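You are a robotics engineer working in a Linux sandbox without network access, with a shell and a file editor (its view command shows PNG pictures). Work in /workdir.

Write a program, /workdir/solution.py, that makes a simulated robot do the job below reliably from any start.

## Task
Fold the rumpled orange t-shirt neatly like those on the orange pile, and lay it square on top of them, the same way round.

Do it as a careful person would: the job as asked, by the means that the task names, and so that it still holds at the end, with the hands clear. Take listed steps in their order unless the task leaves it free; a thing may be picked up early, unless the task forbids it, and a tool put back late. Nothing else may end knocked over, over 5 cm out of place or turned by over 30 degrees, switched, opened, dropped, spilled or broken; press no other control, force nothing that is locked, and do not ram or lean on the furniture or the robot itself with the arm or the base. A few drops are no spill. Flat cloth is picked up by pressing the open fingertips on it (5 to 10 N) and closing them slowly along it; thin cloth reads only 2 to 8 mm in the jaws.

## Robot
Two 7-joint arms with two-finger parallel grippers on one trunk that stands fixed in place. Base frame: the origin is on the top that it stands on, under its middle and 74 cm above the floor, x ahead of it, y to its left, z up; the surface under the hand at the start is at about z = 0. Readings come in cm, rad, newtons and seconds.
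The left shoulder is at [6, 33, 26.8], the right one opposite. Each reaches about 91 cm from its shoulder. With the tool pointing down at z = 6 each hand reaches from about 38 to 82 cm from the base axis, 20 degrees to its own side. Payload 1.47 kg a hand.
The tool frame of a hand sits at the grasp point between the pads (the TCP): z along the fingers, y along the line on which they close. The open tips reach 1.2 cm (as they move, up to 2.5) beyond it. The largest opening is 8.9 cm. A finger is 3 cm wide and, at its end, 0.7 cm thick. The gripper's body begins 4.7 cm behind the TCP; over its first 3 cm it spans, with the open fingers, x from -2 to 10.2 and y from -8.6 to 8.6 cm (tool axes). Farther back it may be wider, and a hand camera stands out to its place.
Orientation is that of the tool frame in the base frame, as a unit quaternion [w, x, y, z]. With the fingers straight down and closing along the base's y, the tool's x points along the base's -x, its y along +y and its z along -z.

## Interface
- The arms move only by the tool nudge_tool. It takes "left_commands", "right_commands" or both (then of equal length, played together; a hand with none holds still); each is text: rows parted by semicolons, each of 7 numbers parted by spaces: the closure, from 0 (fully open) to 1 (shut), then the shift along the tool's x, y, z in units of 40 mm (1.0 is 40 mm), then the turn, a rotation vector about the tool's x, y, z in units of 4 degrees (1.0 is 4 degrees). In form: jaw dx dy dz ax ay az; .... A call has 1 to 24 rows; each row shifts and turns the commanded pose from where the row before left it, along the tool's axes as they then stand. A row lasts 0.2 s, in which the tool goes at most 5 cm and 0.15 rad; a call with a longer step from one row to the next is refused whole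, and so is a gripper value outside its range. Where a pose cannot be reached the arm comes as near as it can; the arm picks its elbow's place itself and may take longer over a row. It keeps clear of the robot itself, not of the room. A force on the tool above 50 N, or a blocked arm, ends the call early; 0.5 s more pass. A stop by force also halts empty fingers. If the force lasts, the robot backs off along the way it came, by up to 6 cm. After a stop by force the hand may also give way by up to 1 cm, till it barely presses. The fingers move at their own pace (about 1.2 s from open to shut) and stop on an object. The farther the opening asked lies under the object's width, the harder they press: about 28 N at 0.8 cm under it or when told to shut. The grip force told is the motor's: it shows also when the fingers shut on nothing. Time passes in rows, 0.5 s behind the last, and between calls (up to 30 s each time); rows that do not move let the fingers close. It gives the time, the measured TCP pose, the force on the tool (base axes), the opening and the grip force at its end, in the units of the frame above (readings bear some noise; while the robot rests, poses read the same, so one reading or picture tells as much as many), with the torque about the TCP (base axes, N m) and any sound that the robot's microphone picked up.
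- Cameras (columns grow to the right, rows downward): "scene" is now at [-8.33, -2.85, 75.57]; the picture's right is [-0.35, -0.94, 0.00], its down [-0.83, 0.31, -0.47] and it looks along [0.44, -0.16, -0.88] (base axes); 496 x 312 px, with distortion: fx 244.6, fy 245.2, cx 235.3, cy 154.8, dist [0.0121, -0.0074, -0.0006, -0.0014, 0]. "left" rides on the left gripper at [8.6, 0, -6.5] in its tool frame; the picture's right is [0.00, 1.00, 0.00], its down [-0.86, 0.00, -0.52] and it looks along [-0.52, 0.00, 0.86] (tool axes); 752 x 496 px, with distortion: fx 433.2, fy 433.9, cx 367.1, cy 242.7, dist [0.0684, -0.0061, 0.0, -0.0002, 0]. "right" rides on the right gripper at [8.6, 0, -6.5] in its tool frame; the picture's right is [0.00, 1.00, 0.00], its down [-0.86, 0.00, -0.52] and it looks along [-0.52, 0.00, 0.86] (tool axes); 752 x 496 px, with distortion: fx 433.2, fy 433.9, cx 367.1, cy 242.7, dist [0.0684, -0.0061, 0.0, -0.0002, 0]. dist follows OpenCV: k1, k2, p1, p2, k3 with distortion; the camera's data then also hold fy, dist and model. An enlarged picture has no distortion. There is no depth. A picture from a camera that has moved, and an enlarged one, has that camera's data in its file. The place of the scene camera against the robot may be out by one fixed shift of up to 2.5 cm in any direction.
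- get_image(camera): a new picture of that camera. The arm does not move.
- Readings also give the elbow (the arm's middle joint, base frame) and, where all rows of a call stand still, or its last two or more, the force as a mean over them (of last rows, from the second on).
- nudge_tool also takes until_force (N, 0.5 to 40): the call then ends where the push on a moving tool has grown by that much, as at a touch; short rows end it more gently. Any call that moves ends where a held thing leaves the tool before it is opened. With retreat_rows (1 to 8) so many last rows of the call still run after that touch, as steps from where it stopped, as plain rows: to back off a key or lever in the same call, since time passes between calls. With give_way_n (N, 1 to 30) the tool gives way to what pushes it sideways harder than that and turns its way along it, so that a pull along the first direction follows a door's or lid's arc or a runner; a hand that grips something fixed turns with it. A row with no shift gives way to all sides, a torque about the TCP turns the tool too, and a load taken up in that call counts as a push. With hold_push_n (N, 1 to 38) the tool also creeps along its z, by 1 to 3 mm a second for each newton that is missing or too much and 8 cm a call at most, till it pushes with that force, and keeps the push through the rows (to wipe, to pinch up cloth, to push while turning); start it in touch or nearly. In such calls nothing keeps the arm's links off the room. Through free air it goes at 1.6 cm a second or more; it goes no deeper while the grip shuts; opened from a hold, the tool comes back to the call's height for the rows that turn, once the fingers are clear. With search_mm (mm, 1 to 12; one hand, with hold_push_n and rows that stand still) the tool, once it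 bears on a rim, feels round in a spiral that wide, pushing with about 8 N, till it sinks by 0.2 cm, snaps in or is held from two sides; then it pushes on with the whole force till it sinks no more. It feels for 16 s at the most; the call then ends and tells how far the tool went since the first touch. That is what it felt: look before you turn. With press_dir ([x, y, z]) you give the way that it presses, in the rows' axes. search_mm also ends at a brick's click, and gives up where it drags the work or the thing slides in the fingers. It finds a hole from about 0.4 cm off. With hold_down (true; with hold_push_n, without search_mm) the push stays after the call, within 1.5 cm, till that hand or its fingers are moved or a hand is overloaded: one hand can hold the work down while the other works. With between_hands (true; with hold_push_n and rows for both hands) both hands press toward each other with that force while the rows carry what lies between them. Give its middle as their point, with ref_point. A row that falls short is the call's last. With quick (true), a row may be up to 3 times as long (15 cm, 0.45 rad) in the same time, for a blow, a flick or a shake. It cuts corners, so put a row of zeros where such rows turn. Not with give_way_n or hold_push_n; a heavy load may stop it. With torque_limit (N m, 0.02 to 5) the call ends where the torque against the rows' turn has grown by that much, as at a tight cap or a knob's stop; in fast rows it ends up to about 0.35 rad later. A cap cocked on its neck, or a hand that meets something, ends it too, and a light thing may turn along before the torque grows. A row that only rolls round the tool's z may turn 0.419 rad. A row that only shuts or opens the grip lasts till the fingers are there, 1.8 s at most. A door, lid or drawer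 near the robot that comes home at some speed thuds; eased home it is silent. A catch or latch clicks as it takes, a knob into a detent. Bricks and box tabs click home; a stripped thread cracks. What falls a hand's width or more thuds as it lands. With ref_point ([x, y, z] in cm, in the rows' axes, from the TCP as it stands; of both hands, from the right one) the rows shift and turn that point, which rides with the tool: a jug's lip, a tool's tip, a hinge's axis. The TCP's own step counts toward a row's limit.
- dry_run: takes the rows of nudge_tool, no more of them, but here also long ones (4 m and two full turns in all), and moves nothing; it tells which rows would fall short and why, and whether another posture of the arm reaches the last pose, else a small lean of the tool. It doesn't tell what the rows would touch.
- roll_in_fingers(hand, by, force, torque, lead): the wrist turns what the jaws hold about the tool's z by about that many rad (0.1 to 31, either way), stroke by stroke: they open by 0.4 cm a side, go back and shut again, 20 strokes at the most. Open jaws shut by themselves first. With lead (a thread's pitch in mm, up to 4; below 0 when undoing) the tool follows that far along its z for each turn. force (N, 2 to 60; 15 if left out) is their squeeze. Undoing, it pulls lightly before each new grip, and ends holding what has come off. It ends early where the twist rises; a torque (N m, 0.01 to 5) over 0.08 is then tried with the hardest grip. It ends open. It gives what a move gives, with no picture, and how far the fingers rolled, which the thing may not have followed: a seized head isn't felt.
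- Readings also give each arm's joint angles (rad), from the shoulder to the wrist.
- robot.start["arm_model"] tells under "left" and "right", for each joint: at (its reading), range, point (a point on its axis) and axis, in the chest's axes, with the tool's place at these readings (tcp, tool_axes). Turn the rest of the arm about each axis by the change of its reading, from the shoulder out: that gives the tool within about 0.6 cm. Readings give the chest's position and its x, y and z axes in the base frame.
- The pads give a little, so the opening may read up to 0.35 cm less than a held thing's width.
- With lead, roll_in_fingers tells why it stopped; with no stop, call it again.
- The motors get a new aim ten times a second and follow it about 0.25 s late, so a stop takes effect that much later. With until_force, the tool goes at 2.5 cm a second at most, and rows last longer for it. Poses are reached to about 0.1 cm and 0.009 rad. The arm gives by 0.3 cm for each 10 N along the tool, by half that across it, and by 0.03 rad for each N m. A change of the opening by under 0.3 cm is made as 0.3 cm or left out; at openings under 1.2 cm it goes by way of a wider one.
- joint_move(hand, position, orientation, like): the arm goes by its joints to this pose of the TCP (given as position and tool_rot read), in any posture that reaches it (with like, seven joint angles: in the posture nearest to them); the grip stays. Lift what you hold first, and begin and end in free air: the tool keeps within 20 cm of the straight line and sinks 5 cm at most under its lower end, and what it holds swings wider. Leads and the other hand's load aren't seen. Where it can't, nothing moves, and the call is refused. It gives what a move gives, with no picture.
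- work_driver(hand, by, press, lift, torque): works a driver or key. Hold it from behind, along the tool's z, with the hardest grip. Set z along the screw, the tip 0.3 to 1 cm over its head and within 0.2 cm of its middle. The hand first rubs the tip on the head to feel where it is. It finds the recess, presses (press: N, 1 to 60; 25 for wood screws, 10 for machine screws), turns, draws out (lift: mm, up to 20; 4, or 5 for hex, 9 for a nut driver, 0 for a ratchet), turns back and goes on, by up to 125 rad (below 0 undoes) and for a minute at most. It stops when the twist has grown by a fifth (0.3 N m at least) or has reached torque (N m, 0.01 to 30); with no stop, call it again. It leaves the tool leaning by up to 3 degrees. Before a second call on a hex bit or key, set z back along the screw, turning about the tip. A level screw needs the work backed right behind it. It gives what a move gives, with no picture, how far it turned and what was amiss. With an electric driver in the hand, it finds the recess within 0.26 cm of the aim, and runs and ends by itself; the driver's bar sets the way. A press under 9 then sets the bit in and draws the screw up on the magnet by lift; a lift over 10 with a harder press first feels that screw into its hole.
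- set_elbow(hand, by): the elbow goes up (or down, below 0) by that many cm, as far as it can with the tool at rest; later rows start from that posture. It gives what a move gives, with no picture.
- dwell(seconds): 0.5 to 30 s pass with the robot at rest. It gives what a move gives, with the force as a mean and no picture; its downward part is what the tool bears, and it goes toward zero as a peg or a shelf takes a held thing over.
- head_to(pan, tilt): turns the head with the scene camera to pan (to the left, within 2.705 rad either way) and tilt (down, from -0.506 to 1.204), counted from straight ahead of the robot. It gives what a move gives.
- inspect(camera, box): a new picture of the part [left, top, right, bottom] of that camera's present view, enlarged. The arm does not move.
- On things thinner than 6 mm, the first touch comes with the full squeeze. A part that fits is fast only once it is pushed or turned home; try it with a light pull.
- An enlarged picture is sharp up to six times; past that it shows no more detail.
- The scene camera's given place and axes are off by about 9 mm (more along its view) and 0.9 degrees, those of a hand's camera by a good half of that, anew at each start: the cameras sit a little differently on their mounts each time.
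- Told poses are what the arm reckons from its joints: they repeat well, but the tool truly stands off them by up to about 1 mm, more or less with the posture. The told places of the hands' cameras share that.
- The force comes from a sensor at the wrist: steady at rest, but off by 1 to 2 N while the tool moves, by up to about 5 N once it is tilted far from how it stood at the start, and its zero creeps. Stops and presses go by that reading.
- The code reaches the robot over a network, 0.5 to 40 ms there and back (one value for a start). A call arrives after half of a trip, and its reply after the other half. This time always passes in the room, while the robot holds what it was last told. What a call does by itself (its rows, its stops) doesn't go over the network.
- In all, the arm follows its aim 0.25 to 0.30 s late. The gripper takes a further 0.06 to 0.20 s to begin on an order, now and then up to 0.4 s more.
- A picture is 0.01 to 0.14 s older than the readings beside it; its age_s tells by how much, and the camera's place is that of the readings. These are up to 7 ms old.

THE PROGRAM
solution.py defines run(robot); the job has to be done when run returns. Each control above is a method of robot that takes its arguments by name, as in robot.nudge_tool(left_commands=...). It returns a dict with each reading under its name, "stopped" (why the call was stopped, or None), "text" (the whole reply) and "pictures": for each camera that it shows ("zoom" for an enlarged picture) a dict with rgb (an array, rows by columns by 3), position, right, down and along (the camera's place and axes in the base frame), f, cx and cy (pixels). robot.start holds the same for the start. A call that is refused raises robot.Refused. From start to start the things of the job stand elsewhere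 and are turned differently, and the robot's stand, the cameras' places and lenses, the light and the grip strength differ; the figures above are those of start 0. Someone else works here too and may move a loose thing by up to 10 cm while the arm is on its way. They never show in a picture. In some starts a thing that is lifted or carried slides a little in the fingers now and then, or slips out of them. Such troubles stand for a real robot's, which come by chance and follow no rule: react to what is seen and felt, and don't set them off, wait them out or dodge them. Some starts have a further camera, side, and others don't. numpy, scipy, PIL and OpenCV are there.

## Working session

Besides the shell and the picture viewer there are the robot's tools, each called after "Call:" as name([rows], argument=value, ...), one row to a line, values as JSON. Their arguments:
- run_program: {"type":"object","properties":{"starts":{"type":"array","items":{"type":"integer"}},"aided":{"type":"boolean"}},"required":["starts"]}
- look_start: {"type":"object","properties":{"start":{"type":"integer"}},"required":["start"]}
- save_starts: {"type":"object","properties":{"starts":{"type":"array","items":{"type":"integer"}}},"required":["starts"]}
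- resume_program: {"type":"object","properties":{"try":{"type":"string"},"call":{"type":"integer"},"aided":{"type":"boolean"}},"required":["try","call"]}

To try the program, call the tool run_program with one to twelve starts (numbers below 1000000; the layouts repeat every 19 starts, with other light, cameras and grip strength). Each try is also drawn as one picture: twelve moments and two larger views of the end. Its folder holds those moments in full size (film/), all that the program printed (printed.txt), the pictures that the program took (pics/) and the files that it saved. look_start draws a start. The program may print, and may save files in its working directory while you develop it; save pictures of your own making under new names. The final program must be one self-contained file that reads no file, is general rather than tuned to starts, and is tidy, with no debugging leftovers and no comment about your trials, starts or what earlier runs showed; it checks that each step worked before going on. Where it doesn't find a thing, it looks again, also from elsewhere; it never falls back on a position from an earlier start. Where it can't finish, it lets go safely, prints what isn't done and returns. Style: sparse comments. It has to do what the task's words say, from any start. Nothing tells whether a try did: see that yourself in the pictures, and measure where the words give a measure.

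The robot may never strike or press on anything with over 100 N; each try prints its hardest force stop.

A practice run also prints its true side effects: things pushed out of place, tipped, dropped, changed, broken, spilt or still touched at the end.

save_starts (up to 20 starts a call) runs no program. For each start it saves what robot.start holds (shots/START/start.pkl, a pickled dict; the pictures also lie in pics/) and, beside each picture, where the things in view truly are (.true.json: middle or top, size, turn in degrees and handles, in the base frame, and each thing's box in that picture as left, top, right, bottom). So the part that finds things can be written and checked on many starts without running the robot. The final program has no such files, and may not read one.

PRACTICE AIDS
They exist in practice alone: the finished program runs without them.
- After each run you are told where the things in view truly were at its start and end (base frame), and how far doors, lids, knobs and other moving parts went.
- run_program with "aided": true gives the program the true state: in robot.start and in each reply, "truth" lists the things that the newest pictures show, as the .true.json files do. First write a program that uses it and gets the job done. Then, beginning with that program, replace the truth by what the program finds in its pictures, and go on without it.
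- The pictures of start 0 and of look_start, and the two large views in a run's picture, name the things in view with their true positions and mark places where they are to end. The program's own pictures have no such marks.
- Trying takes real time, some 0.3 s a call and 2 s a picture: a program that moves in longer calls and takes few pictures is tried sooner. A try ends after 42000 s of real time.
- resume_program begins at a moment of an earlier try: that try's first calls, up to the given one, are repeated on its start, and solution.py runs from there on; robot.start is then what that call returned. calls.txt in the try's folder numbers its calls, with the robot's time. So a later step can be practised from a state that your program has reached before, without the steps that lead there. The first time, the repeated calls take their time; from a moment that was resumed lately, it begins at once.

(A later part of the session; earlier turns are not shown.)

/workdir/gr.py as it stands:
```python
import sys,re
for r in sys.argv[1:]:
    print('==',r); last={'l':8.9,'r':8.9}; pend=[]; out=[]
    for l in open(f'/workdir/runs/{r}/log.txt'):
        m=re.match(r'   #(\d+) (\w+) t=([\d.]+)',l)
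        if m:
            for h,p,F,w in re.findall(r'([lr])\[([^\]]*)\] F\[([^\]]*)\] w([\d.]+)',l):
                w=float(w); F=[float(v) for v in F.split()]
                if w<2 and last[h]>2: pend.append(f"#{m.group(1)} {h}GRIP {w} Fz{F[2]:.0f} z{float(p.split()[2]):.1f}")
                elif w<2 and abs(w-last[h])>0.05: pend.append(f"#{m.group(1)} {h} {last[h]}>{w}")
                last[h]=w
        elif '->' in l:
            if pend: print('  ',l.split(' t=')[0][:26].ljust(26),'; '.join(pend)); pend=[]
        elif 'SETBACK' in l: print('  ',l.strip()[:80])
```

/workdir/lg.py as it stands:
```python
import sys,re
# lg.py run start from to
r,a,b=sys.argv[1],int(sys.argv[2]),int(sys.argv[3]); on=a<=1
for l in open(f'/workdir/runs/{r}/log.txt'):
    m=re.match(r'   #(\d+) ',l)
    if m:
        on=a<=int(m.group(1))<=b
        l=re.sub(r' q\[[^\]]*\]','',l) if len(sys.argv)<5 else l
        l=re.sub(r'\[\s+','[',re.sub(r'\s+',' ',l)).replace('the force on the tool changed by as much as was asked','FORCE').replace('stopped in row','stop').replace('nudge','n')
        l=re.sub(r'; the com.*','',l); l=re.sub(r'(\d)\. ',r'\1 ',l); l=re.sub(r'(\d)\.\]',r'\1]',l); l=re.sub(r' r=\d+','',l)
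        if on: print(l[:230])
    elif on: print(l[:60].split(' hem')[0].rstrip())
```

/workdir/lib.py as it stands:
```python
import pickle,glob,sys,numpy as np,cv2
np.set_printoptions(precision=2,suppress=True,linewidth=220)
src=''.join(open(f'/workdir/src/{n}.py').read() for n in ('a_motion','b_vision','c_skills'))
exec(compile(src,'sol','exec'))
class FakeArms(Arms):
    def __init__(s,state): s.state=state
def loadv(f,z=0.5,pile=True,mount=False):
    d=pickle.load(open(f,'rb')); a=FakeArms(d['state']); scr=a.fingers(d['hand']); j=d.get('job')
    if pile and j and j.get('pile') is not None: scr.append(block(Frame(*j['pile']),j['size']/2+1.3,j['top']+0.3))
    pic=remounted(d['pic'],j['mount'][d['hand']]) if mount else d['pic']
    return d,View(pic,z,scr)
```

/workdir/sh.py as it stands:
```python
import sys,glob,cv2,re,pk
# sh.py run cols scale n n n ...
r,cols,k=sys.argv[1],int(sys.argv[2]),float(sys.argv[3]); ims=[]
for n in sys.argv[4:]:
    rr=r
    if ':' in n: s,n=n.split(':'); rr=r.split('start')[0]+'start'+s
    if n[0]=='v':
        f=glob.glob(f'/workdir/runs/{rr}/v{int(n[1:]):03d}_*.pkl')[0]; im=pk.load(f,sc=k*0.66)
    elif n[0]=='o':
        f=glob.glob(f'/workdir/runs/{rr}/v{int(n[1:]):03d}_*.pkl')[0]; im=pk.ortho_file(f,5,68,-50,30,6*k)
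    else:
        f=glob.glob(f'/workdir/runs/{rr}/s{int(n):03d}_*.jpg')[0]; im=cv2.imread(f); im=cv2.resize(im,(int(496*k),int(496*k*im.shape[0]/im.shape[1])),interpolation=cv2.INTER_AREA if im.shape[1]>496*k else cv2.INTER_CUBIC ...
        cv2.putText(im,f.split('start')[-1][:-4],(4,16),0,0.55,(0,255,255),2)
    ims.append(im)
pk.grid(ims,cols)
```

```bash
cd /workdir; cat sim/mock.py; cat sim/go.py; cat sim/godev.py; cat sim/x3.py
```

```text
import sys, os, json, glob, pickle, time
sys.path[:0] = ['/workdir', '/workdir/sim']
import numpy as np, cv2
from scipy.spatial.transform import Rotation as Rot
import cloth as C, draw as D
from kin import ARM, gap
A = C.A; H = ('left', 'right')
EDGE = {14: 47.5, 12: 52.5, 18: 52.5, 0: 57.5, 1: 57.5, 3: 57.5, 9: 57.5, 16: 57.5}
CABLE = {**dict.fromkeys((1, 9, 16), -51), **dict.fromkeys((0, 2, 7, 12, 17, 18), -56), 3: -61, 14: -61}
class Refused(Exception): pass
def tipoff(g): return np.interp(g, [0, 2.7, 4.5, 6.5, 8.88], [2.43, 2.5, 2.36, 2.0, 1.22])
def fine_points():
    w = np.array([[1, 0, 0], [0, 1, 0], [0, 0, 1], [.34, .33, .33], [.5, .5, 0], [0, .5, .5], [.5, 0, .5]])
    return np.einsum('wk,tkd->twd', w, A.X[C.TRI][..., :3]).reshape(-1, 3)
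def make_heap(seed):
    f = f'/workdir/sim/heaps/{seed}.npy'
    if os.path.exists(f): return np.load(f)
    rng = np.random.default_rng(seed); C.setup(500, c=1.25); C.lay_flat([120, 0], rng.uniform(0, 360), rng.choice([-1, 1])); A.PAR[5] = 45
    for i in range(50): C.advance()
    fr = np.zeros((2, 4, 3)); fr[:, :3] = np.eye(3)
    for k in range(1):
        p = A.X[rng.integers(C.N), :3].copy(); m = np.linalg.norm(A.X[:, :3] - p, axis=1) < 1.2
        fr[0, 3] = p; A.FR[:, :, :3] = fr; A.PH[m] = 1; A.PL[m, :3] = A.X[m, :3] - p; A.PK[m] = 0.8; ph = rng.uniform(0, 6.3)
        for g, T in ((np.r_[120, 0, 50 - 20 * k], 1.8), (np.r_[120, 0, 50 - 20 * k], .4), (np.r_[120 + 5 * np.cos(ph), 5 * np.sin(ph), 25], .7), (np.r_[120 - 4 * np.sin(ph), 4 * np.cos(ph), 7], .7)):
            a = fr[0, 3].copy(); n = int(T / .004)
            for i in range(n): fr[0, 3] = a + (g - a) * (i + 1) / n; C.advance(fr)
        A.PH[:] = 0
        for i in range(200): C.advance()
    X = A.X[:, :3].copy(); X[:, :2] -= X[:, :2].mean(0); os.makedirs('/workdir/sim/heaps', exist_ok=True); np.save(f, X)
    return X

class Mock:
    Refused = Refused
    def __init__(s, start, flat=None, heap=None, c=1.25, mut=0.6, muc=0.45, slip=0.0, err=1.0, X=None):
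        s.id = start; L = s.L = start % 19; s.rng = rng = np.random.default_rng(start)
        s.start = pickle.load(open(f'/workdir/shots/{L}/start.pkl', 'rb'))
        T = [t for f in glob.glob(f'/workdir/shots/{L}/pics/*.true.json') for t in json.load(open(f))['things']]
        s.pile = max((t for t in T if t['name'] == 'folded orange t-shirt'), key=lambda t: t['centre'][2])
        at = next((t['centre'][:2] for t in T if t['name'] == 'orange t-shirt'), (24, -12))
        if flat is None and X is None: X = make_heap(start % 60 if heap is None else heap) + [at[0] + (3 if at[0] < 24 else 0), min(at[1], s.pile['centre'][1] - 27), 0.05]
        s.E = EDGE.get(L, 62.5); s.cable = CABLE.get(L, -46); s.slip = slip
        C.setup(s.E, (*s.pile['centre'][:2], s.pile['yaw']), c=c, mut=mut, muc=muc)
        if flat is not None: C.lay_flat(*flat)
        else: A.X[:, :3] = X; A.V[:] = 0; A.PH[:] = 0; A.NC[1] += 3
        for i in range(120): C.advance()
        s.q = {h: np.array(s.start[h + '_joint angles']) for h in H}; s.w = {h: 8.88 for h in H}; s.wc = dict(s.w); s.t = 0
        s.pose = {h: list(ARM[h].fk(s.q[h])[:2]) for h in H}; s.aim = {h: list(s.pose[h]) for h in H}
        s.grip = {h: None for h in H}; s.F = {h: np.zeros(3) for h in H}; s.still = 0; s.awake = 0; s.film = []; s.notes = []; s.lost = None
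        s.err = {h: (rng.normal(size=3) * 0.28 * err, Rot.from_rotvec(rng.normal(size=3) * 0.29 * err, degrees=True).as_matrix()) for h in H}
        s.things = D.table(s.E, 60)
        a = np.radians(s.pile['yaw'] - 90); R = Rot.from_euler('z', a).as_matrix(); pc = np.r_[s.pile['centre'][:2], 0]
        for k in range(3):
            o = pc + np.r_[rng.normal(size=2) * 0.5 * (k < 2), 1.05 + 2.05 * k]
            s.things.append((*D.box(o, (11.4, 9.4, 1.0), R), D.ORANGE * 0.7))
        P, Tq = D.quadgrid((-11.45, -9.45, 6.2), (22.9, 0, 0), (0, 18.9, 0), 2, 2)
        s.things.append((P @ R.T + pc, Tq, ('print', np.c_[P[:, 1], 30 - P[:, 0]])))
        s.things += [(*D.box((15, s.cable - 12, 11), (14, 8, 11)), (40, 60, 110)), (*D.box((40, s.cable - 10, 0.4), (0.4, 10, 0.4)), (40, 160, 70)), (*D.box((0, 0, 30), (4, 4, 30)), (170, 170, 175))]
        s.lens = s.start['pictures']; s.start = {**s.start, **s.read()}; s.start['pictures'] = {h: s.picture(h) for h in H}
    def note(s, *a):
        m = ' '.join(str(x) for x in a)
        if not s.notes or not any(n[1][:14] == m[:14] and s.t - n[0] < 3 for n in s.notes): s.notes.append((s.t, m)); print('   ! t=%.1f' % s.t, m)
    def floor(s, p):
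        a = np.radians(s.pile['yaw'] - 90); d = p[:2] - s.pile['centre'][:2]
        return 6.2 if abs(d @ [np.cos(a), np.sin(a)]) < 11.45 and abs(d @ [-np.sin(a), np.cos(a)]) < 9.45 else 0 if p[0] < s.E else -74
    def tips(s, h):
        p, R = s.pose[h]; g = s.w[h]
        return np.array([p + R @ [x, y * (g / 2 + 0.35), tipoff(g)] for x in (-.9, .9) for y in (-1, 1)])
    def press(s, h):
        if s.pose[h][0][2] > 14: return 0
        f = 0
        for t in s.tips(h):
            base = s.floor(t)
            if t[2] - base < 3:
                n = (np.linalg.norm(A.X[:, :2] - t[:2], axis=1) < 1.5).sum() / 3.2
                f = max(f, (base + 0.1 * n - t[2]) * 25)
        return f
    def read(s):
        o = {'stopped': None, 'text': '', 't': round(s.t, 2), 'pictures': {}}
        for h in H:
            x, R, P, _ = ARM[h].fk(s.q[h]); q = Rot.from_matrix(R).as_quat()
            o.update({h + '_position': list(x.round(2)), h + '_tool_rot': [q[3], *q[:3]], h + '_wrist_force': [round(float(v), 1) for v in s.F[h] + [0, 0, s.press(h)]], h + '_gripper_width': round(float(s.w[h]), 2),
                      h + '_joint angles': list(s.q[h]), h + '_elbow': list(P[3].round(1))})
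        return o
    def capture(s, j, h):
        p, R = s.pose[h]; g = s.w[h]; tz = s.tips(h)[:, 2].min(); X = A.X[:, :3]
        if g < 1.5: return
        q = (X - p) @ R; near = (abs(q[:, 0]) < 1.85) & (abs(q[:, 1]) < g / 2 + 0.6) & (A.PH == 0) & (q[:, 2] > -4.5)
        base = s.floor(p + R[:, 2] * 2.4)
        if near.any() and tz - base < 2.5:
            rank = (X[near, 2][:, None] > X[near, 2]).mean(1) * near.sum() * 2.2 / (3.7 * (np.ptp(q[near, 1]) + 1.4))
            near[np.flatnonzero(near)[base + 0.12 * rank + 0.42 < tz]] = False
        else: near &= q[:, 2] < tipoff(g) + 0.2
        if near.sum() < 1: return
        i = np.flatnonzero(near); u = np.clip(q[i, 1], -g / 2, g / 2); ua, ub = u.min(), u.max(); l = max(ub - ua, 0.3)
        layers = max(2, len(i) * 2.2 / (min(3.7, np.ptp(q[i, 0]) + 1.4) * (l + 1.4)))
        s.grip[h] = dict(i=i, q=q[i], u=u, m=(ua + ub) / 2, l=l, g0=g, w=0.085 * layers * (2 if l > 1.5 else 1.3), up=np.clip(X[i, 2] - max(base, tz - 0.5), 0, 3), air=tz - base > 2.5, thick=layers > 2.7, P=X[i].copy(), R=R.copy())
        A.PH[i] = j + 1; A.PK[i] = 0.6; s.mould(h)
    def mould(s, h):
        G = s.grip[h]; g = s.w[h]; l, m, d = G['l'], G['m'], G['u'] - G['m']; k = 1 - (g - G['w']) / (G['g0'] - G['w'] + 1e-6); k = min(max(k, 0), 1)
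        if G['thick']:
            p, R = s.pose[h]; A.PL[G['i'], :3] = (G['P'] - p) @ R; return
        f = min(1, max(g - G['w'], 0) / l); y = d * f + (m * np.clip((g - l) / max(G['g0'] - l, 1e-3), 0, 1)) + np.sign(d) * (0.1 + 0.25 * G['up']) * (1 - f)
        z = G['q'][:, 2] * (1 - k) + k * (2.43 - 0.15 - 0.5 * G['up']) - (l / 2 - abs(d)) * np.sqrt(1 - f * f)
        A.PL[G['i'], :3] = np.c_[G['q'][:, 0], y + (G['q'][:, 1] - G['u']) * (1 - k), z]
    def drop(s, h):
        A.PH[s.grip[h]['i']] = 0; s.grip[h] = None
    def run(s, goal, T):
        """move the aims to goal within T seconds"""
        n = max(1, round(T / 0.02)); a0 = {h: list(s.aim[h]) for h in H}; rv = {h: Rot.from_matrix(goal[h][1] @ a0[h][1].T).as_rotvec() for h in goal}
        for i in range(n):
            s.t += 0.02; fr0 = np.array([np.vstack([s.pose[h][1].T, s.pose[h][0]]) for h in H])
            for j, h in enumerate(H):
                if h in goal: k = (i + 1) / n; s.aim[h] = [a0[h][0] + (goal[h][0] - a0[h][0]) * k, Rot.from_rotvec(rv[h] * k).as_matrix() @ a0[h][1]]
                p, R = s.pose[h]; U, _, V = np.linalg.svd(R + (s.aim[h][1] - R) * 0.17); s.pose[h] = [p + (s.aim[h][0] - p) * 0.17, U @ V]
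                G = s.grip[h]; want = max(s.wc[h], G['w'] if G else 0); dw = np.clip(want - s.w[h], -0.148, 0.148); s.w[h] += dw
                if dw < 0 and not G and s.wc[h] < 3.9 and s.w[h] < 7.5 and (s.press(h) > 0 or s.w[h] < 3.9): s.capture(j, h)
                elif G and dw < 0: s.mould(h)
                elif G and dw > 0 and s.w[h] > G['w'] + 0.5: s.drop(h)
                elif G and s.slip and s.pose[h][0][2] > 12 and s.rng.random() < s.slip * 0.02: s.drop(h); s.lost = h; s.note('SLIP', h)
            if any(s.grip.values()): s.still = 0
            if s.still < 8:
                fr1 = np.array([np.vstack([s.pose[h][1].T, s.pose[h][0]]) for h in H]); A.FR[:, :, :3] = fr0; A.PF[:] = 0; X0 = A.X[:, :3].copy(); s.awake += 0.02
                for k in range(5): C.advance(fr0 + (fr1 - fr0) * (k + 1) / 5)
                for j, h in enumerate(H): s.F[h] += (A.PF[j, :3] / 20 * 0.6 * [3.5, 3.5, 1] - s.F[h]) * 0.2
                s.still = s.still + 1 if np.percentile(np.abs(A.X[:, :3] - X0).max(1), 99) < 0.025 else 0
            else: A.V[:] = 0; s.F = {h: np.zeros(3) for h in H}
            if s.every and round(s.t / 0.02) % round(s.every / 0.02) == 0 and s.still < 8: s.snap()
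    every = 0; view = ((85, -45, 55), (33, -2, 10), (0, 0, 1), 620)
    def snap(s, cam=None, tag=''):
        im = D.render(D.camera(*(cam or s.view)), s.things + s.bodies(cut=True))[:, :, ::-1].copy()
        cv2.putText(im, '%.1f %s' % (s.t, tag), (90, 30), 0, 1, (0, 255, 255), 2); s.film.append(im[:, 80:680]); return s.film[-1]
    def bodies(s, skip=None, cut=False):
        out = []
        for h in H:
            p, R = s.pose[h]; g = s.w[h]
            for y in (-1, 1): out.append((*D.box(p + R @ [0, y * (g / 2 + 0.45), tipoff(g) - 3.2], (1.5, 0.45, 3.2), R), (14, 14, 16)))
            S = ARM[h].spheres(s.q[h], g)
            out += [(*D.ball(b), (225, 225, 228)) for b in (S[:4] if cut else S[:21] if h == skip else S[:-4])]
        return out
    def check(s):
        S = {h: ARM[h].spheres(s.q[h], s.w[h]) for h in H}; g = gap(S['left'], S['right'])
        if g < 1:
            a, b = S['left'], S['right']; i, j = np.unravel_index(np.argmin(np.linalg.norm(a[:, None, :3] - b[None, :, :3], axis=2) - a[:, None, 3] - b[None, :, 3]), (len(a), len(b)))
            s.note('ARMS near         %.1f' % g, i, j, a[i].round(), b[j].round())
        for h in H:
            b = S[h][6:]
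            if (b[:-4, 2] - b[:-4, 3])[b[:-4, 0] < s.E].min(initial=9) < 0.5: s.note('TABLE', h)
            g = gap(S[h][21:], S[h][:8])
            if g < 0: s.note('SELF', h, '%.1f' % g)
            g = (np.linalg.norm(b[:, :2], axis=1) - b[:, 3] - 5)[b[:, 2] < 85].min()
            if g < 0: s.note('POST      ', h, '%.1f' % g, s.q[h].round(1), s.pose[h][0].round(), ARM[h].fk(s.q[h])[2][3].round())
            c = b[(b[:, 1] - b[:, 3] < s.cable - 3) & (b[:, 0] - b[:, 3] < 31) & (b[:, 2] - b[:, 3] < 26)]
            if len(c): s.note('BOXES        ', h, c[0].round())
            e = ARM[h].fk(s.q[h])[2][3]
            if e[1] < -46 and e[0] < 2 and s.t > 1.5: s.note('SIGN            ', e.round(), s.pose[h][0].round(), s.q[h].round(1))
            if any(s.floor(np.r_[c[:2] + d, 0]) > c[2] - c[3] * 0.7 + 0.3 for c in b[15:-4] for d in np.array([[1, 0], [-1, 0], [0, 1], [0, -1]]) * c[3] * 0.7): s.note('PILE', h)
            if s.press(h) > 35: s.note('PRESS', h, '%.0f' % s.press(h))
    def nudge_tool(s, left_commands=None, right_commands=None, quick=False, until_force=None, **kw):
        assert not kw, kw
        rows = {h: np.array([[float(v) for v in r.split()] for r in c.split(';')]) for h, c in zip(H, (left_commands, right_commands)) if c}
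        n = {len(v) for v in rows.values()}; assert len(n) == 1; n = n.pop(); assert n <= 24
        k = 3 if quick else 1
        for v in rows.values():
            if np.linalg.norm(v[:, 1:4], axis=1).max() * 4 > 5 * k or np.radians(np.linalg.norm(v[:, 4:], axis=1).max() * 4) > 0.15 * k or v[:, 0].min() < 0 or v[:, 0].max() > 1: raise Refused(str(v))
        cmd = {h: ARM[h].fk(s.q[h])[:2] for h in rows}; stop = None; s.lost = None; F0 = {h: s.F[h] + [0, 0, s.press(h)] for h in H}
        for i in range(n):
            T = 0.2; tgt = {}; c0 = dict(cmd)
            for h, v in rows.items():
                r = v[i]; p, R = cmd[h]; cmd[h] = (p + R @ r[1:4] * 4, R @ Rot.from_rotvec(r[4:] * 4, degrees=True).as_matrix()); s.wc[h] = 8.88 * (1 - r[0])
                if until_force: T = max(T, np.linalg.norm(r[1:4]) * 4 / 2.5)
            m = round(T / 0.1) if until_force else 1
            for j in range(m):
                for h in rows:
                    q0 = s.q[h]; s.q[h], e, a = ARM[h].ik(q0, c0[h][0] + (cmd[h][0] - c0[h][0]) * (j + 1) / m, cmd[h][1]); tgt[h] = ARM[h].fk(s.q[h])[:2]
                    if e > 0.6 or a > 0.05: s.note('SHORT   ', h, '%.1f %.2f' % (e, a), cmd[h][0].round(), s.q[h].round(2))
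                    T = max(T, np.abs(q0 - s.q[h]).max() / 2.5)
                s.run(tgt, T / m); s.check()
                if until_force and any(np.linalg.norm(s.F[h] + [0, 0, s.press(h)] - F0[h]) > until_force for h in rows): stop = 'the force on the tool changed by as much as was asked'
                if s.lost: stop = 'the held thing left the tool'
                if max(np.linalg.norm(f) for f in s.F.values()) > 15: s.note('TUG', {h: s.F[h].round() for h in H})
                if stop: break
            if stop: break
        s.run({}, 0.5)
        return {**s.read(), 'stopped': stop}
    def dwell(s, seconds): s.run({}, seconds); return s.read()
    def picture(s, h):
        p, R = ARM[h].fk(s.q[h])[:2]; old = s.lens[h]; M = np.array([[0, 1, 0], [-.855, 0, -.518], [-.518, 0, .855]]).T
        cam = lambda o, Q: dict(position=p + R @ o, **dict(zip(('right', 'down', 'along'), (R @ Q).T)), f=old['f'], fy=old['fy'], cx=old['cx'], cy=old['cy'], dist=np.zeros(5))
        o = np.array([8.6, 0, -6.5]); e = s.err[h]
        return {**cam(o, M), 'rgb': D.render(cam(o + e[0], e[1] @ M), s.things + s.bodies(h), rng=s.rng)}
    def get_image(s, camera): return {**s.read(), 'pictures': {camera: s.picture(camera)}}
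    def keys(s): return A.X[C.KEY, :3].astype(float)
    def score(s):
        P = fine_points(); a = np.radians(s.pile['yaw'] - 90); R = np.array([[np.cos(a), np.sin(a)], [-np.sin(a), np.cos(a)]]); q = (P[:, :2] - s.pile['centre'][:2]) @ R.T
        lo, hi = q.min(0), q.max(0); neck = (s.keys()[4, :2] - s.pile['centre'][:2]) @ R.T; i = np.argmin(np.linalg.norm(C.UV - [0, 30], axis=1) + 9 * (C.SIDE != 1))
        over = ((np.linalg.norm(A.X[:, :2] - A.X[i, :2], axis=1) < 1.2) & (A.X[:, 2] > A.X[i, 2] + 0.25)).sum()
        edges = np.r_[lo + [11.45, 9.45], hi - [11.45, 9.45]]; rect = cv2.minAreaRect(q.astype(np.float32))
        im = np.zeros((600, 600), np.uint8)
        for t in ((A.X[C.TRI][..., :2] - s.pile['centre'][:2]) @ R.T * 5 + 300).astype(np.int32): cv2.fillConvexPoly(im, t, 1)
        fill = im.sum() / 25 / ((rect[1][0] + .2) * (rect[1][1] + .2)); top = P[:, 2].max() - 6.2
        ok = abs(edges).max() < 2.5 and abs(hi - lo - [22.9, 18.9]).max() < 2.5 and abs(neck[1]) < 2.5 and neck[0] < -5 and over == 0 and fill > 0.85
        return dict(ok=bool(ok), edges=edges.round(1).tolist(), size=(hi - lo).round(1).tolist(), neck=neck.round(1).tolist(), over=int(over), fill=round(float(fill), 2), top=round(float(top), 1))
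    def joint_move(s, hand, position, orientation, like=None):
        w, x, y, z = orientation; q, e, a = ARM[hand].ik(like, np.array(position), Rot.from_quat([x, y, z, w]).as_matrix(), it=60)
        if e > 0.3 or a > 0.03: raise Refused('no posture')
        s.q[hand] = q; s.run({hand: ARM[hand].fk(q)[:2]}, 1.5); return s.read()
    def set_elbow(s, hand, by): s.note('set_elbow'); return s.read()
"""usage: go.py start [key=value ...]; runs the sources on the mock, with a film in tmp/f<start>.png"""
import sys,time,types,mock,pk,numpy as np,cv2,pickle
np.set_printoptions(precision=1,suppress=True,linewidth=220)
def load():
    S=types.ModuleType('S'); src=''.join(open(f'/workdir/src/{n}.py').read() for n in ('a_motion','b_vision','c_skills')); open('/workdir/tmp/all.py','w').write(src)
    exec(compile(src,'/workdir/tmp/all.py','exec'),S.__dict__); return S
TOP=((34,0,125),(34,0,0),(1,0,0),760)
NAMES=['H','H','S','S','N']
def held(m,h):
    G=m.grip[h]
    if not G: return '-'
    uv=mock.C.UV[G['i']]; c=uv.mean(0)
    return '(%.0f,%.0f%s%s w%.2f)'%(*c,' spread' if np.ptp(uv,axis=0).max()>8 else '',{2:' F',1:' B',3:''}[int(2*(mock.C.SIDE[G['i']]>=0).any()+(mock.C.SIDE[G['i']]<=0).any())],G['w'])
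def hook(S,m,quiet=False,after=('take_heap','take_lowest','lay_out','take_apex','take_hem','lay_by_side','fold_near_side','fold_far_side','fold_hem','stack')):
    fmt=lambda a:[np.round(x,2) if isinstance(x,(float,np.floating,list)) else x for x in a]
    S.Job.note=lambda self,*a: print('  t=%.0f'%m.t,*fmt(a))
    def wrap(n,snap):
        f=getattr(S.Job,n)
        def g(self,*a,**k):
            try: r=f(self,*a,**k); return r
            except Exception: r='FAIL'; raise
            finally:
                if not quiet: print('t=%.0f'%m.t,n,*fmt([r] if isinstance(r,(bool,float,str,np.bool_)) else []),held(m,'left'),held(m,'right'),'x%d'%mock.C.crossings(),flush=True)
                if snap: m.snap(TOP,n); film(m,f'/workdir/tmp/f{m.id}.png')
        setattr(S.Job,n,g)
    for n in after: wrap(n,True)
    wrap('stretch',False)
def film(m,out,cols=6,k=0.5): pk.grid([cv2.resize(i,None,fx=k,fy=k,interpolation=cv2.INTER_AREA) for i in m.film],cols,out)
if __name__=='__main__':
    s=int(sys.argv[1]); kw={k:eval(v) for k,v in (a.split('=') for a in sys.argv[2:])}
    S=load(); m=mock.Mock(s,**kw); hook(S,m); t=time.time()
    try: S.run(m)
    finally:
        m.snap(TOP,'end'); film(m,f'/workdir/tmp/f{s}.png'); print('RESULT',s,m.score(),'t=%.0f awake=%.0f real=%.0f'%(m.t,m.awake,time.time()-t))
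import sys,os,mock,types
os.makedirs('/workdir/tmp/dev',exist_ok=True); os.chdir('/workdir/tmp/dev')
S=types.ModuleType('S'); exec(compile(open('/workdir/solution.py').read(),'/workdir/solution.py','exec'),S.__dict__)
S.LIMIT=float(sys.argv[2]); m=mock.Mock(int(sys.argv[1]),heap=2); S.run(m)
"""survey only"""
import sys,go,mock,numpy as np,cv2,pk,json,glob
S=go.load()
for s in map(int,sys.argv[1:]):
    m=mock.Mock(s,heap=0); ims=[]
    gi=m.get_image
    def get_image(camera):
        r=gi(camera); ims.append(cv2.resize(r['pictures'][camera]['rgb'][:,:,::-1],None,fx=.5,fy=.5)); return r
    m.get_image=get_image
    j=S.Job(m)
    try:
        j.survey(); print(s,'survey',round(j.edge-m.E,1),m.pile['centre'][:2],m.pile['yaw'],j.pile.origin-m.pile['centre'][:2],round(S.wrap(j.pile.angle-90-m.pile['yaw']),1),j.size,round(j.top,2),round(m.t))
    except S.Setback as e: print(s,'FAIL',e,m.pile['centre'][:2],m.pile['yaw']); pk.grid(ims,3)
```

```bash
cd /workdir; timeout 300 python3 rec.py; python3 gr.py 009_start0 009_start2 009_start7 009_start9 009_start11 009_start13; for s in 0 2 7 9 11 13; do grep -h -- '->' runs/009_start$s/log.txt | sed 's/ hem .*//' | tr '\n' ';'; echo; done
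```

```text
0.7263517379760742
== 009_start0
   take_heap -> right         #19 rGRIP 0.36 Fz11 z2.8
   take_lowest ->             #30 lGRIP 0.33 Fz13 z3.0
   stretch -> 39.22           #34 r 0.33>0.23
   take_lowest ->             #48 rGRIP 0.33 Fz16 z2.7
   take_lowest ->             #65 lGRIP 0.33 Fz11 z2.8
   take_apex -> True          #83 lGRIP 0.29 Fz7 z2.8
   take_lowest ->             #88 l 0.29>0.23; #95 rGRIP 0.2 Fz9 z2.7
   stretch -> 48.68           #99 l 0.23>0.29
   lay_out ->                 #101 l 0.29>0.23
   take_apex -> False         #112 lGRIP 0.33 Fz8 z2.7
   take_hem ->                #130 rGRIP 0.29 Fz8 z2.7
   NOTE SETBACK the shirt does not lie flat
   take_heap -> right         #155 rGRIP 0.52 Fz7 z2.9
   take_lowest ->             #157 r 0.52>0.33; #166 lGRIP 0.36 Fz9 z2.8
   stretch -> 49.89           #168 l 0.36>0.29
   take_apex -> False         #183 lGRIP 0.33 Fz8 z2.7
== 009_start2
   take_heap -> left          #20 lGRIP 0.36 Fz9 z2.8
   take_lowest ->             #31 rGRIP 0.36 Fz11 z2.8
   take_lowest -> FAIL        #49 lGRIP 0.0 Fz6 z2.5
   NOTE SETBACK the left hand holds no cloth
   take_heap -> left          #60 lGRIP 0.41 Fz8 z3.0
   take_lowest ->             #71 rGRIP 0.36 Fz8 z2.7
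   take_apex -> False         #90 lGRIP 0.31 Fz10 z2.6
   take_hem ->                #108 rGRIP 0.31 Fz8 z2.7
   stretch -> FAIL            #112 l 0.31>0.0
   NOTE SETBACK the left hand holds no cloth
   take_heap -> right         #123 rGRIP 0.17 Fz10 z3.2
   take_lowest -> FAIL        #125 r 0.17>0.0
   NOTE SETBACK stopped in row 3 (right hand): the held thing left the tool; the co
== 009_start7
   take_heap -> right         #19 rGRIP 0.35 Fz11 z2.9
   take_lowest ->             #30 lGRIP 0.35 Fz14 z3.0
   take_lowest ->             #46 rGRIP 0.29 Fz8 z2.7
   take_lowest ->             #63 lGRIP 0.32 Fz9 z2.8
   take_apex -> False         #81 lGRIP 0.29 Fz8 z2.7
   NOTE SETBACK the hands do not hold the two sleeves
   take_heap -> left          #96 lGRIP 0.52 Fz10 z3.4
   take_lowest ->             #98 l 0.52>0.41; #107 rGRIP 0.61 Fz16 z3.1
   stretch -> 33.71           #109 l 0.41>0.35; #109 r 0.61>0.49
   take_lowest ->             #124 lGRIP 0.29 Fz10 z2.8
   stretch -> 43.17           #126 l 0.29>0.23
   take_lowest ->             #140 rGRIP 0.32 Fz9 z2.8
   take_apex -> True          #158 lGRIP 0.35 Fz7 z2.8
   stretch -> 39.29           #160 r 0.29>0.23; #162 r 0.23>0.12
   lay_by_side -> FAIL        #164 r 0.12>0.0
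   NOTE SETBACK the right hand holds no cloth
   NOTE SETBACK the shirt is not in view
== 009_start9
   take_heap -> left          #20 lGRIP 0.27 Fz11 z2.9
   take_lowest ->             #31 rGRIP 0.27 Fz12 z2.9
   stretch -> 45.5            #35 r 0.24>0.12
   take_lowest ->             #37 r 0.12>0.0; #47 lGRIP 0.45 Fz16 z3.0
   take_lowest ->             #49 l 0.45>0.36; #58 rGRIP 0.27 Fz8 z2.7
   take_apex -> True          #76 lGRIP 0.24 Fz10 z2.7
   take_lowest ->             #91 rGRIP 0.33 Fz13 z2.7
   stretch -> 50.85           #95 r 0.33>0.27
   take_apex -> True          #108 lGRIP 0.24 Fz7 z2.8
   NOTE SETBACK the shirt does not lie flat
   take_heap -> right         #132 rGRIP 0.33 Fz4 z3.1
   take_lowest ->             #134 r 0.33>0.21; #143 lGRIP 0.24 Fz9 z2.9
   take_lowest ->             #152 l 0.24>0.15; #161 rGRIP 0.24 Fz10 z2.6
   take_apex -> True          #178 lGRIP 0.27 Fz8 z2.7
   NOTE SETBACK the hands do not hold one side
   take_heap -> left          #196 lGRIP 0.39 Fz10 z3.0
== 009_start11
   take_heap -> right         #18 rGRIP 0.47 Fz11 z2.9
   take_lowest ->             #29 lGRIP 0.32 Fz6 z2.7
   take_lowest ->             #47 rGRIP 0.29 Fz13 z2.7
   take_lowest ->             #64 lGRIP 0.32 Fz11 z2.9
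   take_apex -> True          #82 lGRIP 0.36 Fz6 z2.7
   stretch -> 39.71           #86 l 0.32>0.14
   lay_by_side -> FAIL        #88 l 0.14>0.0
   NOTE SETBACK the left hand holds no cloth
   NOTE SETBACK the shirt is not in view
   NOTE SETBACK the shirt is not in view
== 009_start13
   take_heap -> right         #18 rGRIP 0.68 Fz8 z3.2
   take_lowest ->             #29 lGRIP 0.3 Fz15 z3.1
   take_lowest ->             #45 rGRIP 0.34 Fz10 z2.8
   take_lowest ->             #62 lGRIP 0.23 Fz6 z2.7
   take_apex -> False         #82 lGRIP 0.3 Fz11 z2.7
   take_lowest ->             #94 rGRIP 0.46 Fz13 z2.9
   take_lowest ->             #110 lGRIP 0.34 Fz10 z2.8
   NOTE SETBACK no two opposite corners were found
   take_heap -> right         #127 rGRIP 0.15 Fz7 z2.8
   take_lowest ->             #138 lGRIP 0.27 Fz6 z2.7
   take_apex -> True          #156 lGRIP 0.42 Fz6 z2.8
   stretch -> 36.77           #160 l 0.42>0.34
   fold_far_side -> FAIL      #176 lGRIP 0.0 Fz8 z2.4; #176 rGRIP 0.34 Fz11 z2.8
   NOTE SETBACK the left hand holds no cloth
survey ->  t=14;take_heap -> right t=29;take_lowest ->  t=43;stretch -> 39.22 t=48;take_lowest ->  t=66;stretch -> 44.65 t=73;take_lowest ->  t=91;stretch -> 48.47 t=96;lay_out ->  t=100;take_apex -> True t=117;take_lowest ->  t=135;stretch -> 48.68 t=140;lay_out ->  t=144;take_apex -> False t=158;stretch -> 44.77 t=164;lay_out ->  t=167;take_hem ->  t=183;stretch -> 31.4 t=189;lay_by_side -> True t=194;fold_near_side ->  t=198;fold_far_side -> FAIL t=200;let_go ->  t=204;take_heap -> right t=219;take_lowest ->  t=235;stretch -> 49.89 t=241;lay_out ->  t=244;take_apex -> False t=259;stretch -> 43.12 t=266;lay_out ->  t=269;take_hem -> FAIL t=274;
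survey ->  t=14;take_heap -> left t=28;take_lowest ->  t=45;stretch -> 44.32 t=50;take_lowest -> FAIL t=64;let_go ->  t=70;take_heap -> left t=80;take_lowest ->  t=98;stretch -> 52.23 t=104;lay_out ->  t=108;take_apex -> False t=124;stretch -> 46.9 t=130;lay_out ->  t=133;take_hem ->  t=149;stretch -> FAIL t=155;let_go ->  t=163;take_heap -> right t=176;take_lowest -> FAIL t=177;let_go ->  t=180;
survey ->  t=14;take_heap -> right t=29;take_lowest ->  t=41;stretch -> 41.19 t=46;take_lowest ->  t=66;stretch -> 47.13 t=73;take_lowest ->  t=89;stretch -> 51.96 t=94;lay_out ->  t=99;take_apex -> False t=116;stretch -> 51.72 t=122;let_go ->  t=127;take_heap -> left t=141;take_lowest ->  t=159;stretch -> 33.71 t=164;take_lowest ->  t=184;stretch -> 43.17 t=189;take_lowest ->  t=209;stretch -> 52.38 t=215;lay_out ->  t=220;take_apex -> True t=236;stretch -> 39.29 t=244;lay_by_side -> FAIL t=248;let_go ->  t=252;take_heap -> FAIL t=254;let_go ->  t=258;
survey ->  t=13;take_heap -> left t=28;take_lowest ->  t=46;stretch -> 45.5 t=52;take_lowest ->  t=69;take_lowest ->  t=88;stretch -> 41.67 t=93;lay_out ->  t=97;take_apex -> True t=113;take_lowest ->  t=135;stretch -> 50.85 t=141;lay_out ->  t=144;take_apex -> True t=159;stretch -> 38.08 t=166;lay_by_side -> True t=171;fold_near_side ->  t=176;fold_far_side -> FAIL t=180;let_go ->  t=185;take_heap -> right t=199;take_lowest ->  t=217;stretch -> 47.62 t=224;take_lowest ->  t=244;stretch -> 52.33 t=250;lay_out ->  t=254;take_apex -> True t=268;stretch -> 25.35 t=273;let_go ->  t=280;take_heap -> left t=293;take_lowest -> FAIL t=297;
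survey ->  t=12;take_heap -> right t=27;take_lowest ->  t=46;stretch -> 40.42 t=51;take_lowest ->  t=70;stretch -> 47.31 t=77;take_lowest ->  t=98;stretch -> 56.36 t=103;lay_out ->  t=108;take_apex -> True t=125;stretch -> 39.71 t=132;lay_by_side -> FAIL t=136;let_go ->  t=141;take_heap -> FAIL t=142;let_go ->  t=144;take_heap -> FAIL t=146;let_go ->  t=149;
survey ->  t=15;take_heap -> right t=28;take_lowest ->  t=46;stretch -> 33.37 t=52;take_lowest ->  t=68;stretch -> 38.32 t=73;take_lowest ->  t=94;stretch -> 47.91 t=100;lay_out ->  t=104;take_apex -> False t=122;take_lowest ->  t=139;stretch -> 43.62 t=144;take_lowest ->  t=164;stretch -> 39.68 t=169;let_go ->  t=178;take_heap -> right t=189;take_lowest ->  t=208;stretch -> 52.32 t=214;lay_out ->  t=219;take_apex -> True t=236;stretch -> 36.77 t=243;lay_by_side -> True t=249;fold_near_side ->  t=254;fold_far_side -> FAIL t=271;let_go ->  t=276;take_heap -> FAIL t=276;
```

View /workdir/tmp/m.png

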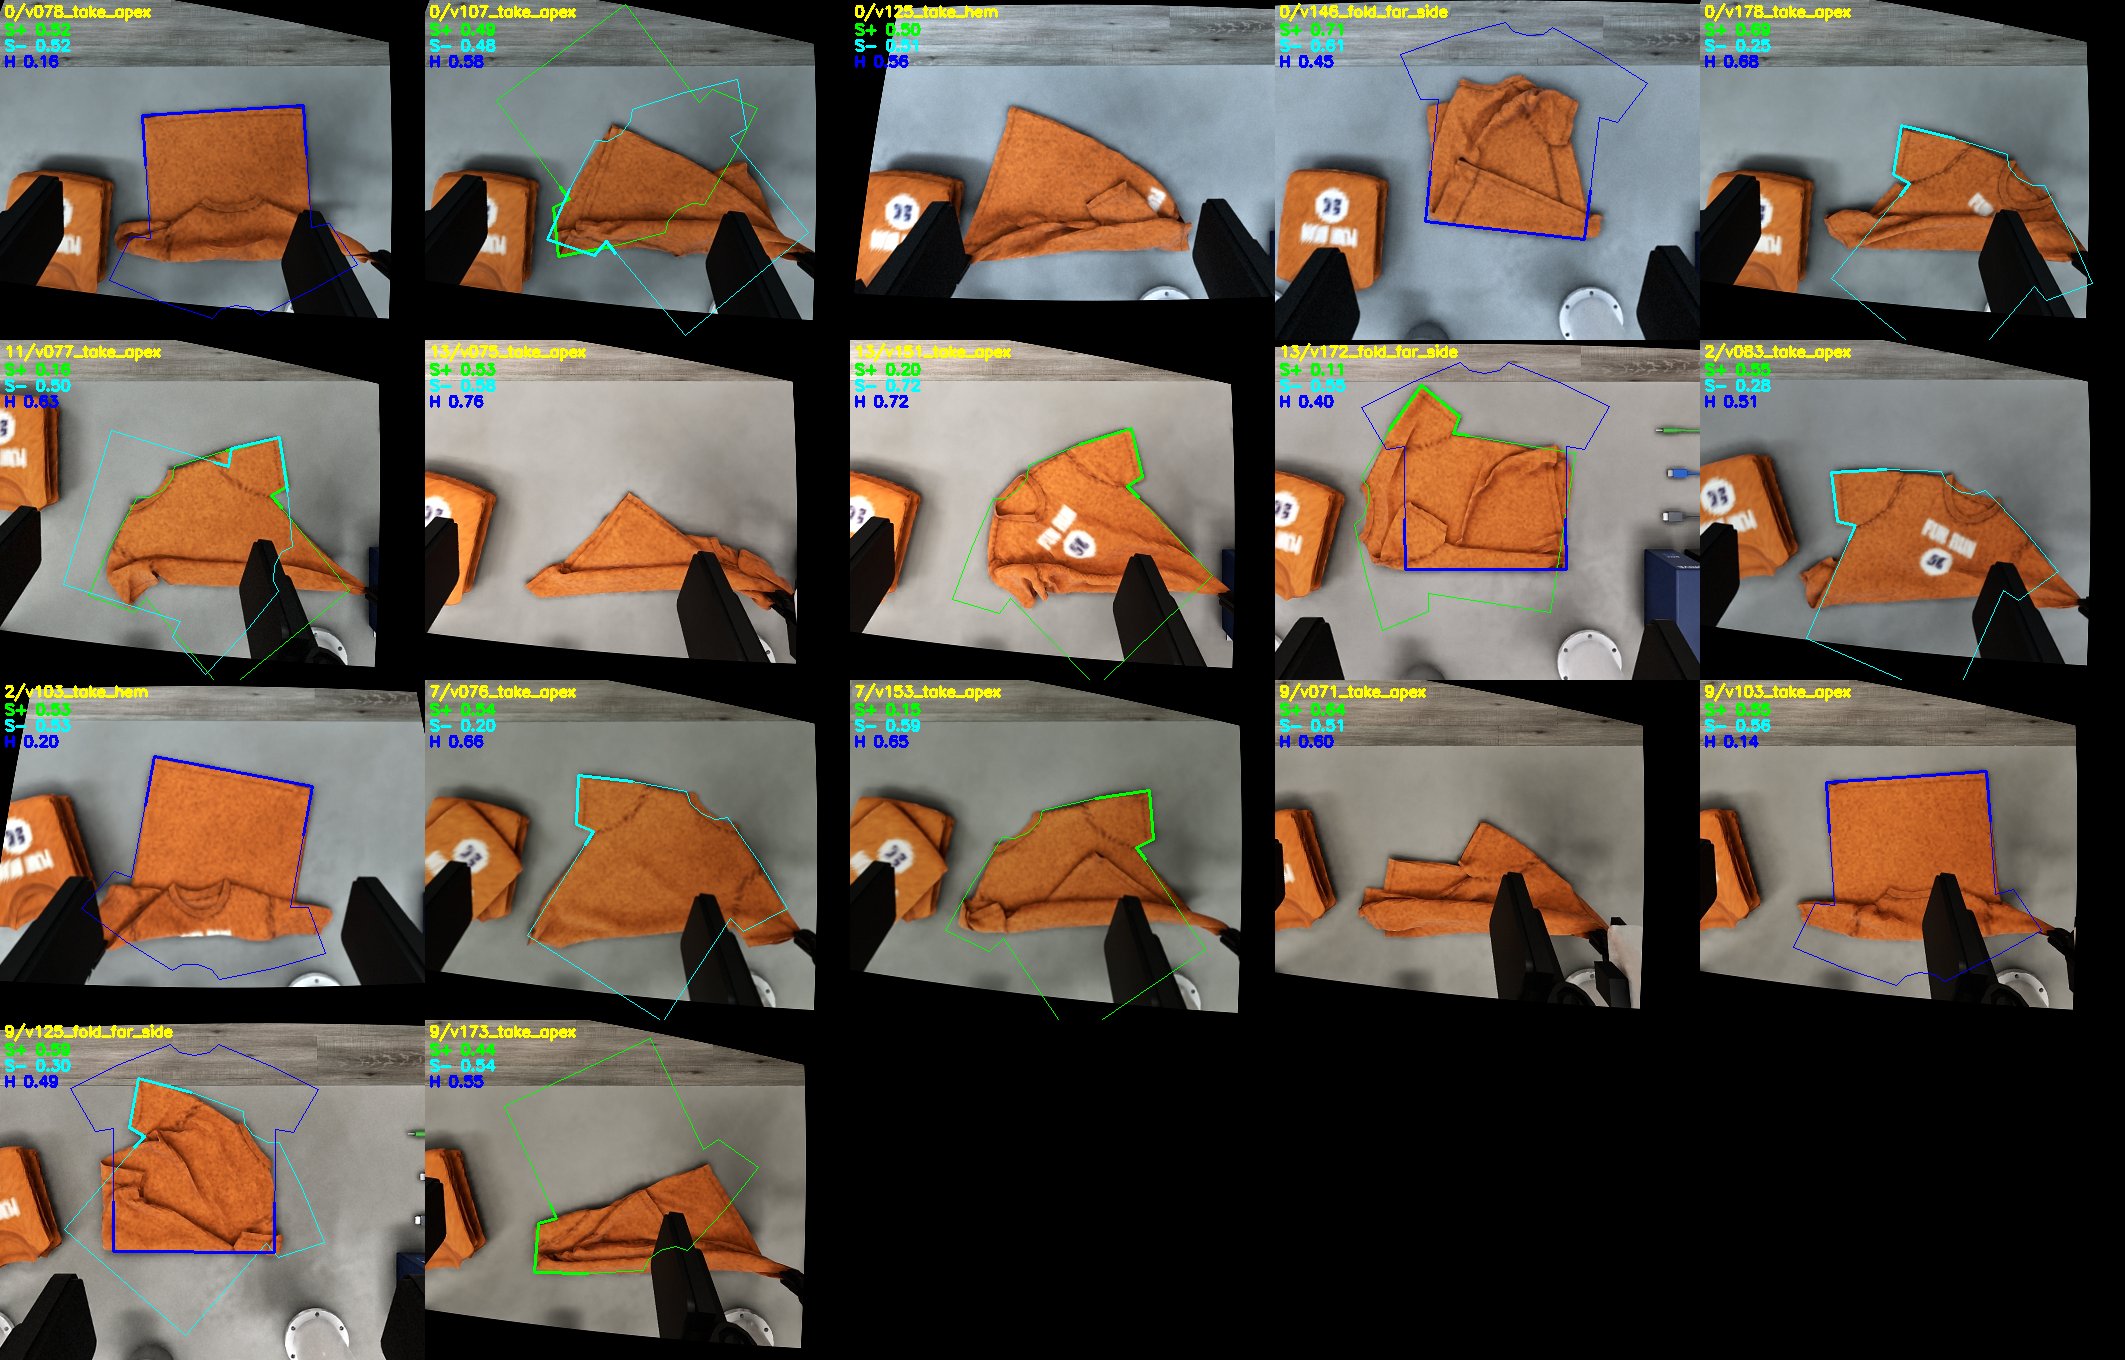

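```bash
cd /workdir; ls runs/009_start13/s1[56]* runs/009_start13/s17[01]* runs/009_start0/s13* runs/009_start0/s14* | tr '\n' ' '; python3 lg.py 009_start13 156 172; python3 sh.py 009_start13 4 1.0 159 160 161 163 164 166 167 168 2>&1 | tail -1
```

```text
runs/009_start0/s130_take_hem.jpg runs/009_start0/s132_stretch.jpg runs/009_start0/s134_stretch.jpg runs/009_start0/s136_lay_by_side.jpg runs/009_start0/s139_lay_by_side.jpg runs/009_start0/s141_fold_near_side.jpg runs/009_start0/s143_fold_near_side.jpg runs/009_start13/s152_take_apex.jpg runs/009_start13/s154_take_apex.jpg runs/009_start13/s156_take_apex.jpg runs/009_start13/s158_stretch.jpg runs/009_start13/s160_stretch.jpg runs/009_start13/s162_lay_by_side.jpg runs/009_start13/s165_lay_by_side.jpg runs/009_start13/s167_fold_near_side.jpg runs/009_start13/s169_fold_near_side.jpg  #156 n6 t=236.5 l[49.8 -24.9 2.8] F[0.6 0.1 6.1] w0.42 r[24.6 -39.4 10.8] F[0 0.2 0.1] w0.15 
take_apex -> True t=236
 #158 n13 t=240.5 l[41.6 0 48.5] F[0 -0.5 0 ] w0.42 r[41.7 -26 40 ] F[-0.3 -0.3 0.1] w0.15 
 #160 n9 t=243.4 l[41.8 4.9 48.6] F[-0.1 -1.1 -0.2] w0.34 r[41.8 -31 40 ] F[-0.5 0.6 0.3] w0.15 stop 4 (right hand): FORCE
stretch -> 36.77 t=243
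 #162 n15 t=247.9 l[35.5 3.3 8.1] F[1 -0.1 -0.7] w0.34 r[44.9 -27.6 6.3] F[-0.2 0.1 0 ] w0.15 
 #165 n4 t=249.4 l[12.9 3 3.2] F[-0.1 -0.3 2.1] w0.3 r[21.6 -27.6 3.4] F[0.5 -0.2 0.7] w0.15 
lay_by_side -> True t=249
 #167 n10 t=252.8 l[38 3.1 3.2] F[-0.6 -0.7 1.3] w0.3 r[29.2 -27.8 3.5] F[0 0.1 0.4] w0.15 
 #169 n5 t=254.4 l[40.5 3.1 11.2] F[-0.8 -0.5 1.1] w3.65 r[31.7 -27.8 11.5] F[0 0.1 0.2] w3.57 
fold_near_side ->  t=254
 #171 n8 t=257.4 l[37.6 33.9 44.4] F[0.2 -0.6 0.2] w8.89 r[40.3 -15.1 55.2] F[-0.3 -0.1 0 ] w8.89 
NOTE near fold [ 32.1 -25.3] 82.35 0.97 [ -8.6 -11.7] [0.  0
IndexError: list index out of rangels: cannot access 'runs/009_start13/s17[01]*': No such file or directory
```

```bash
cd /workdir; python3 sh.py 009_start13 3 1.3 158 160 162 165 167 169 0:132 0:134 0:136
```

```text
(no output)
```

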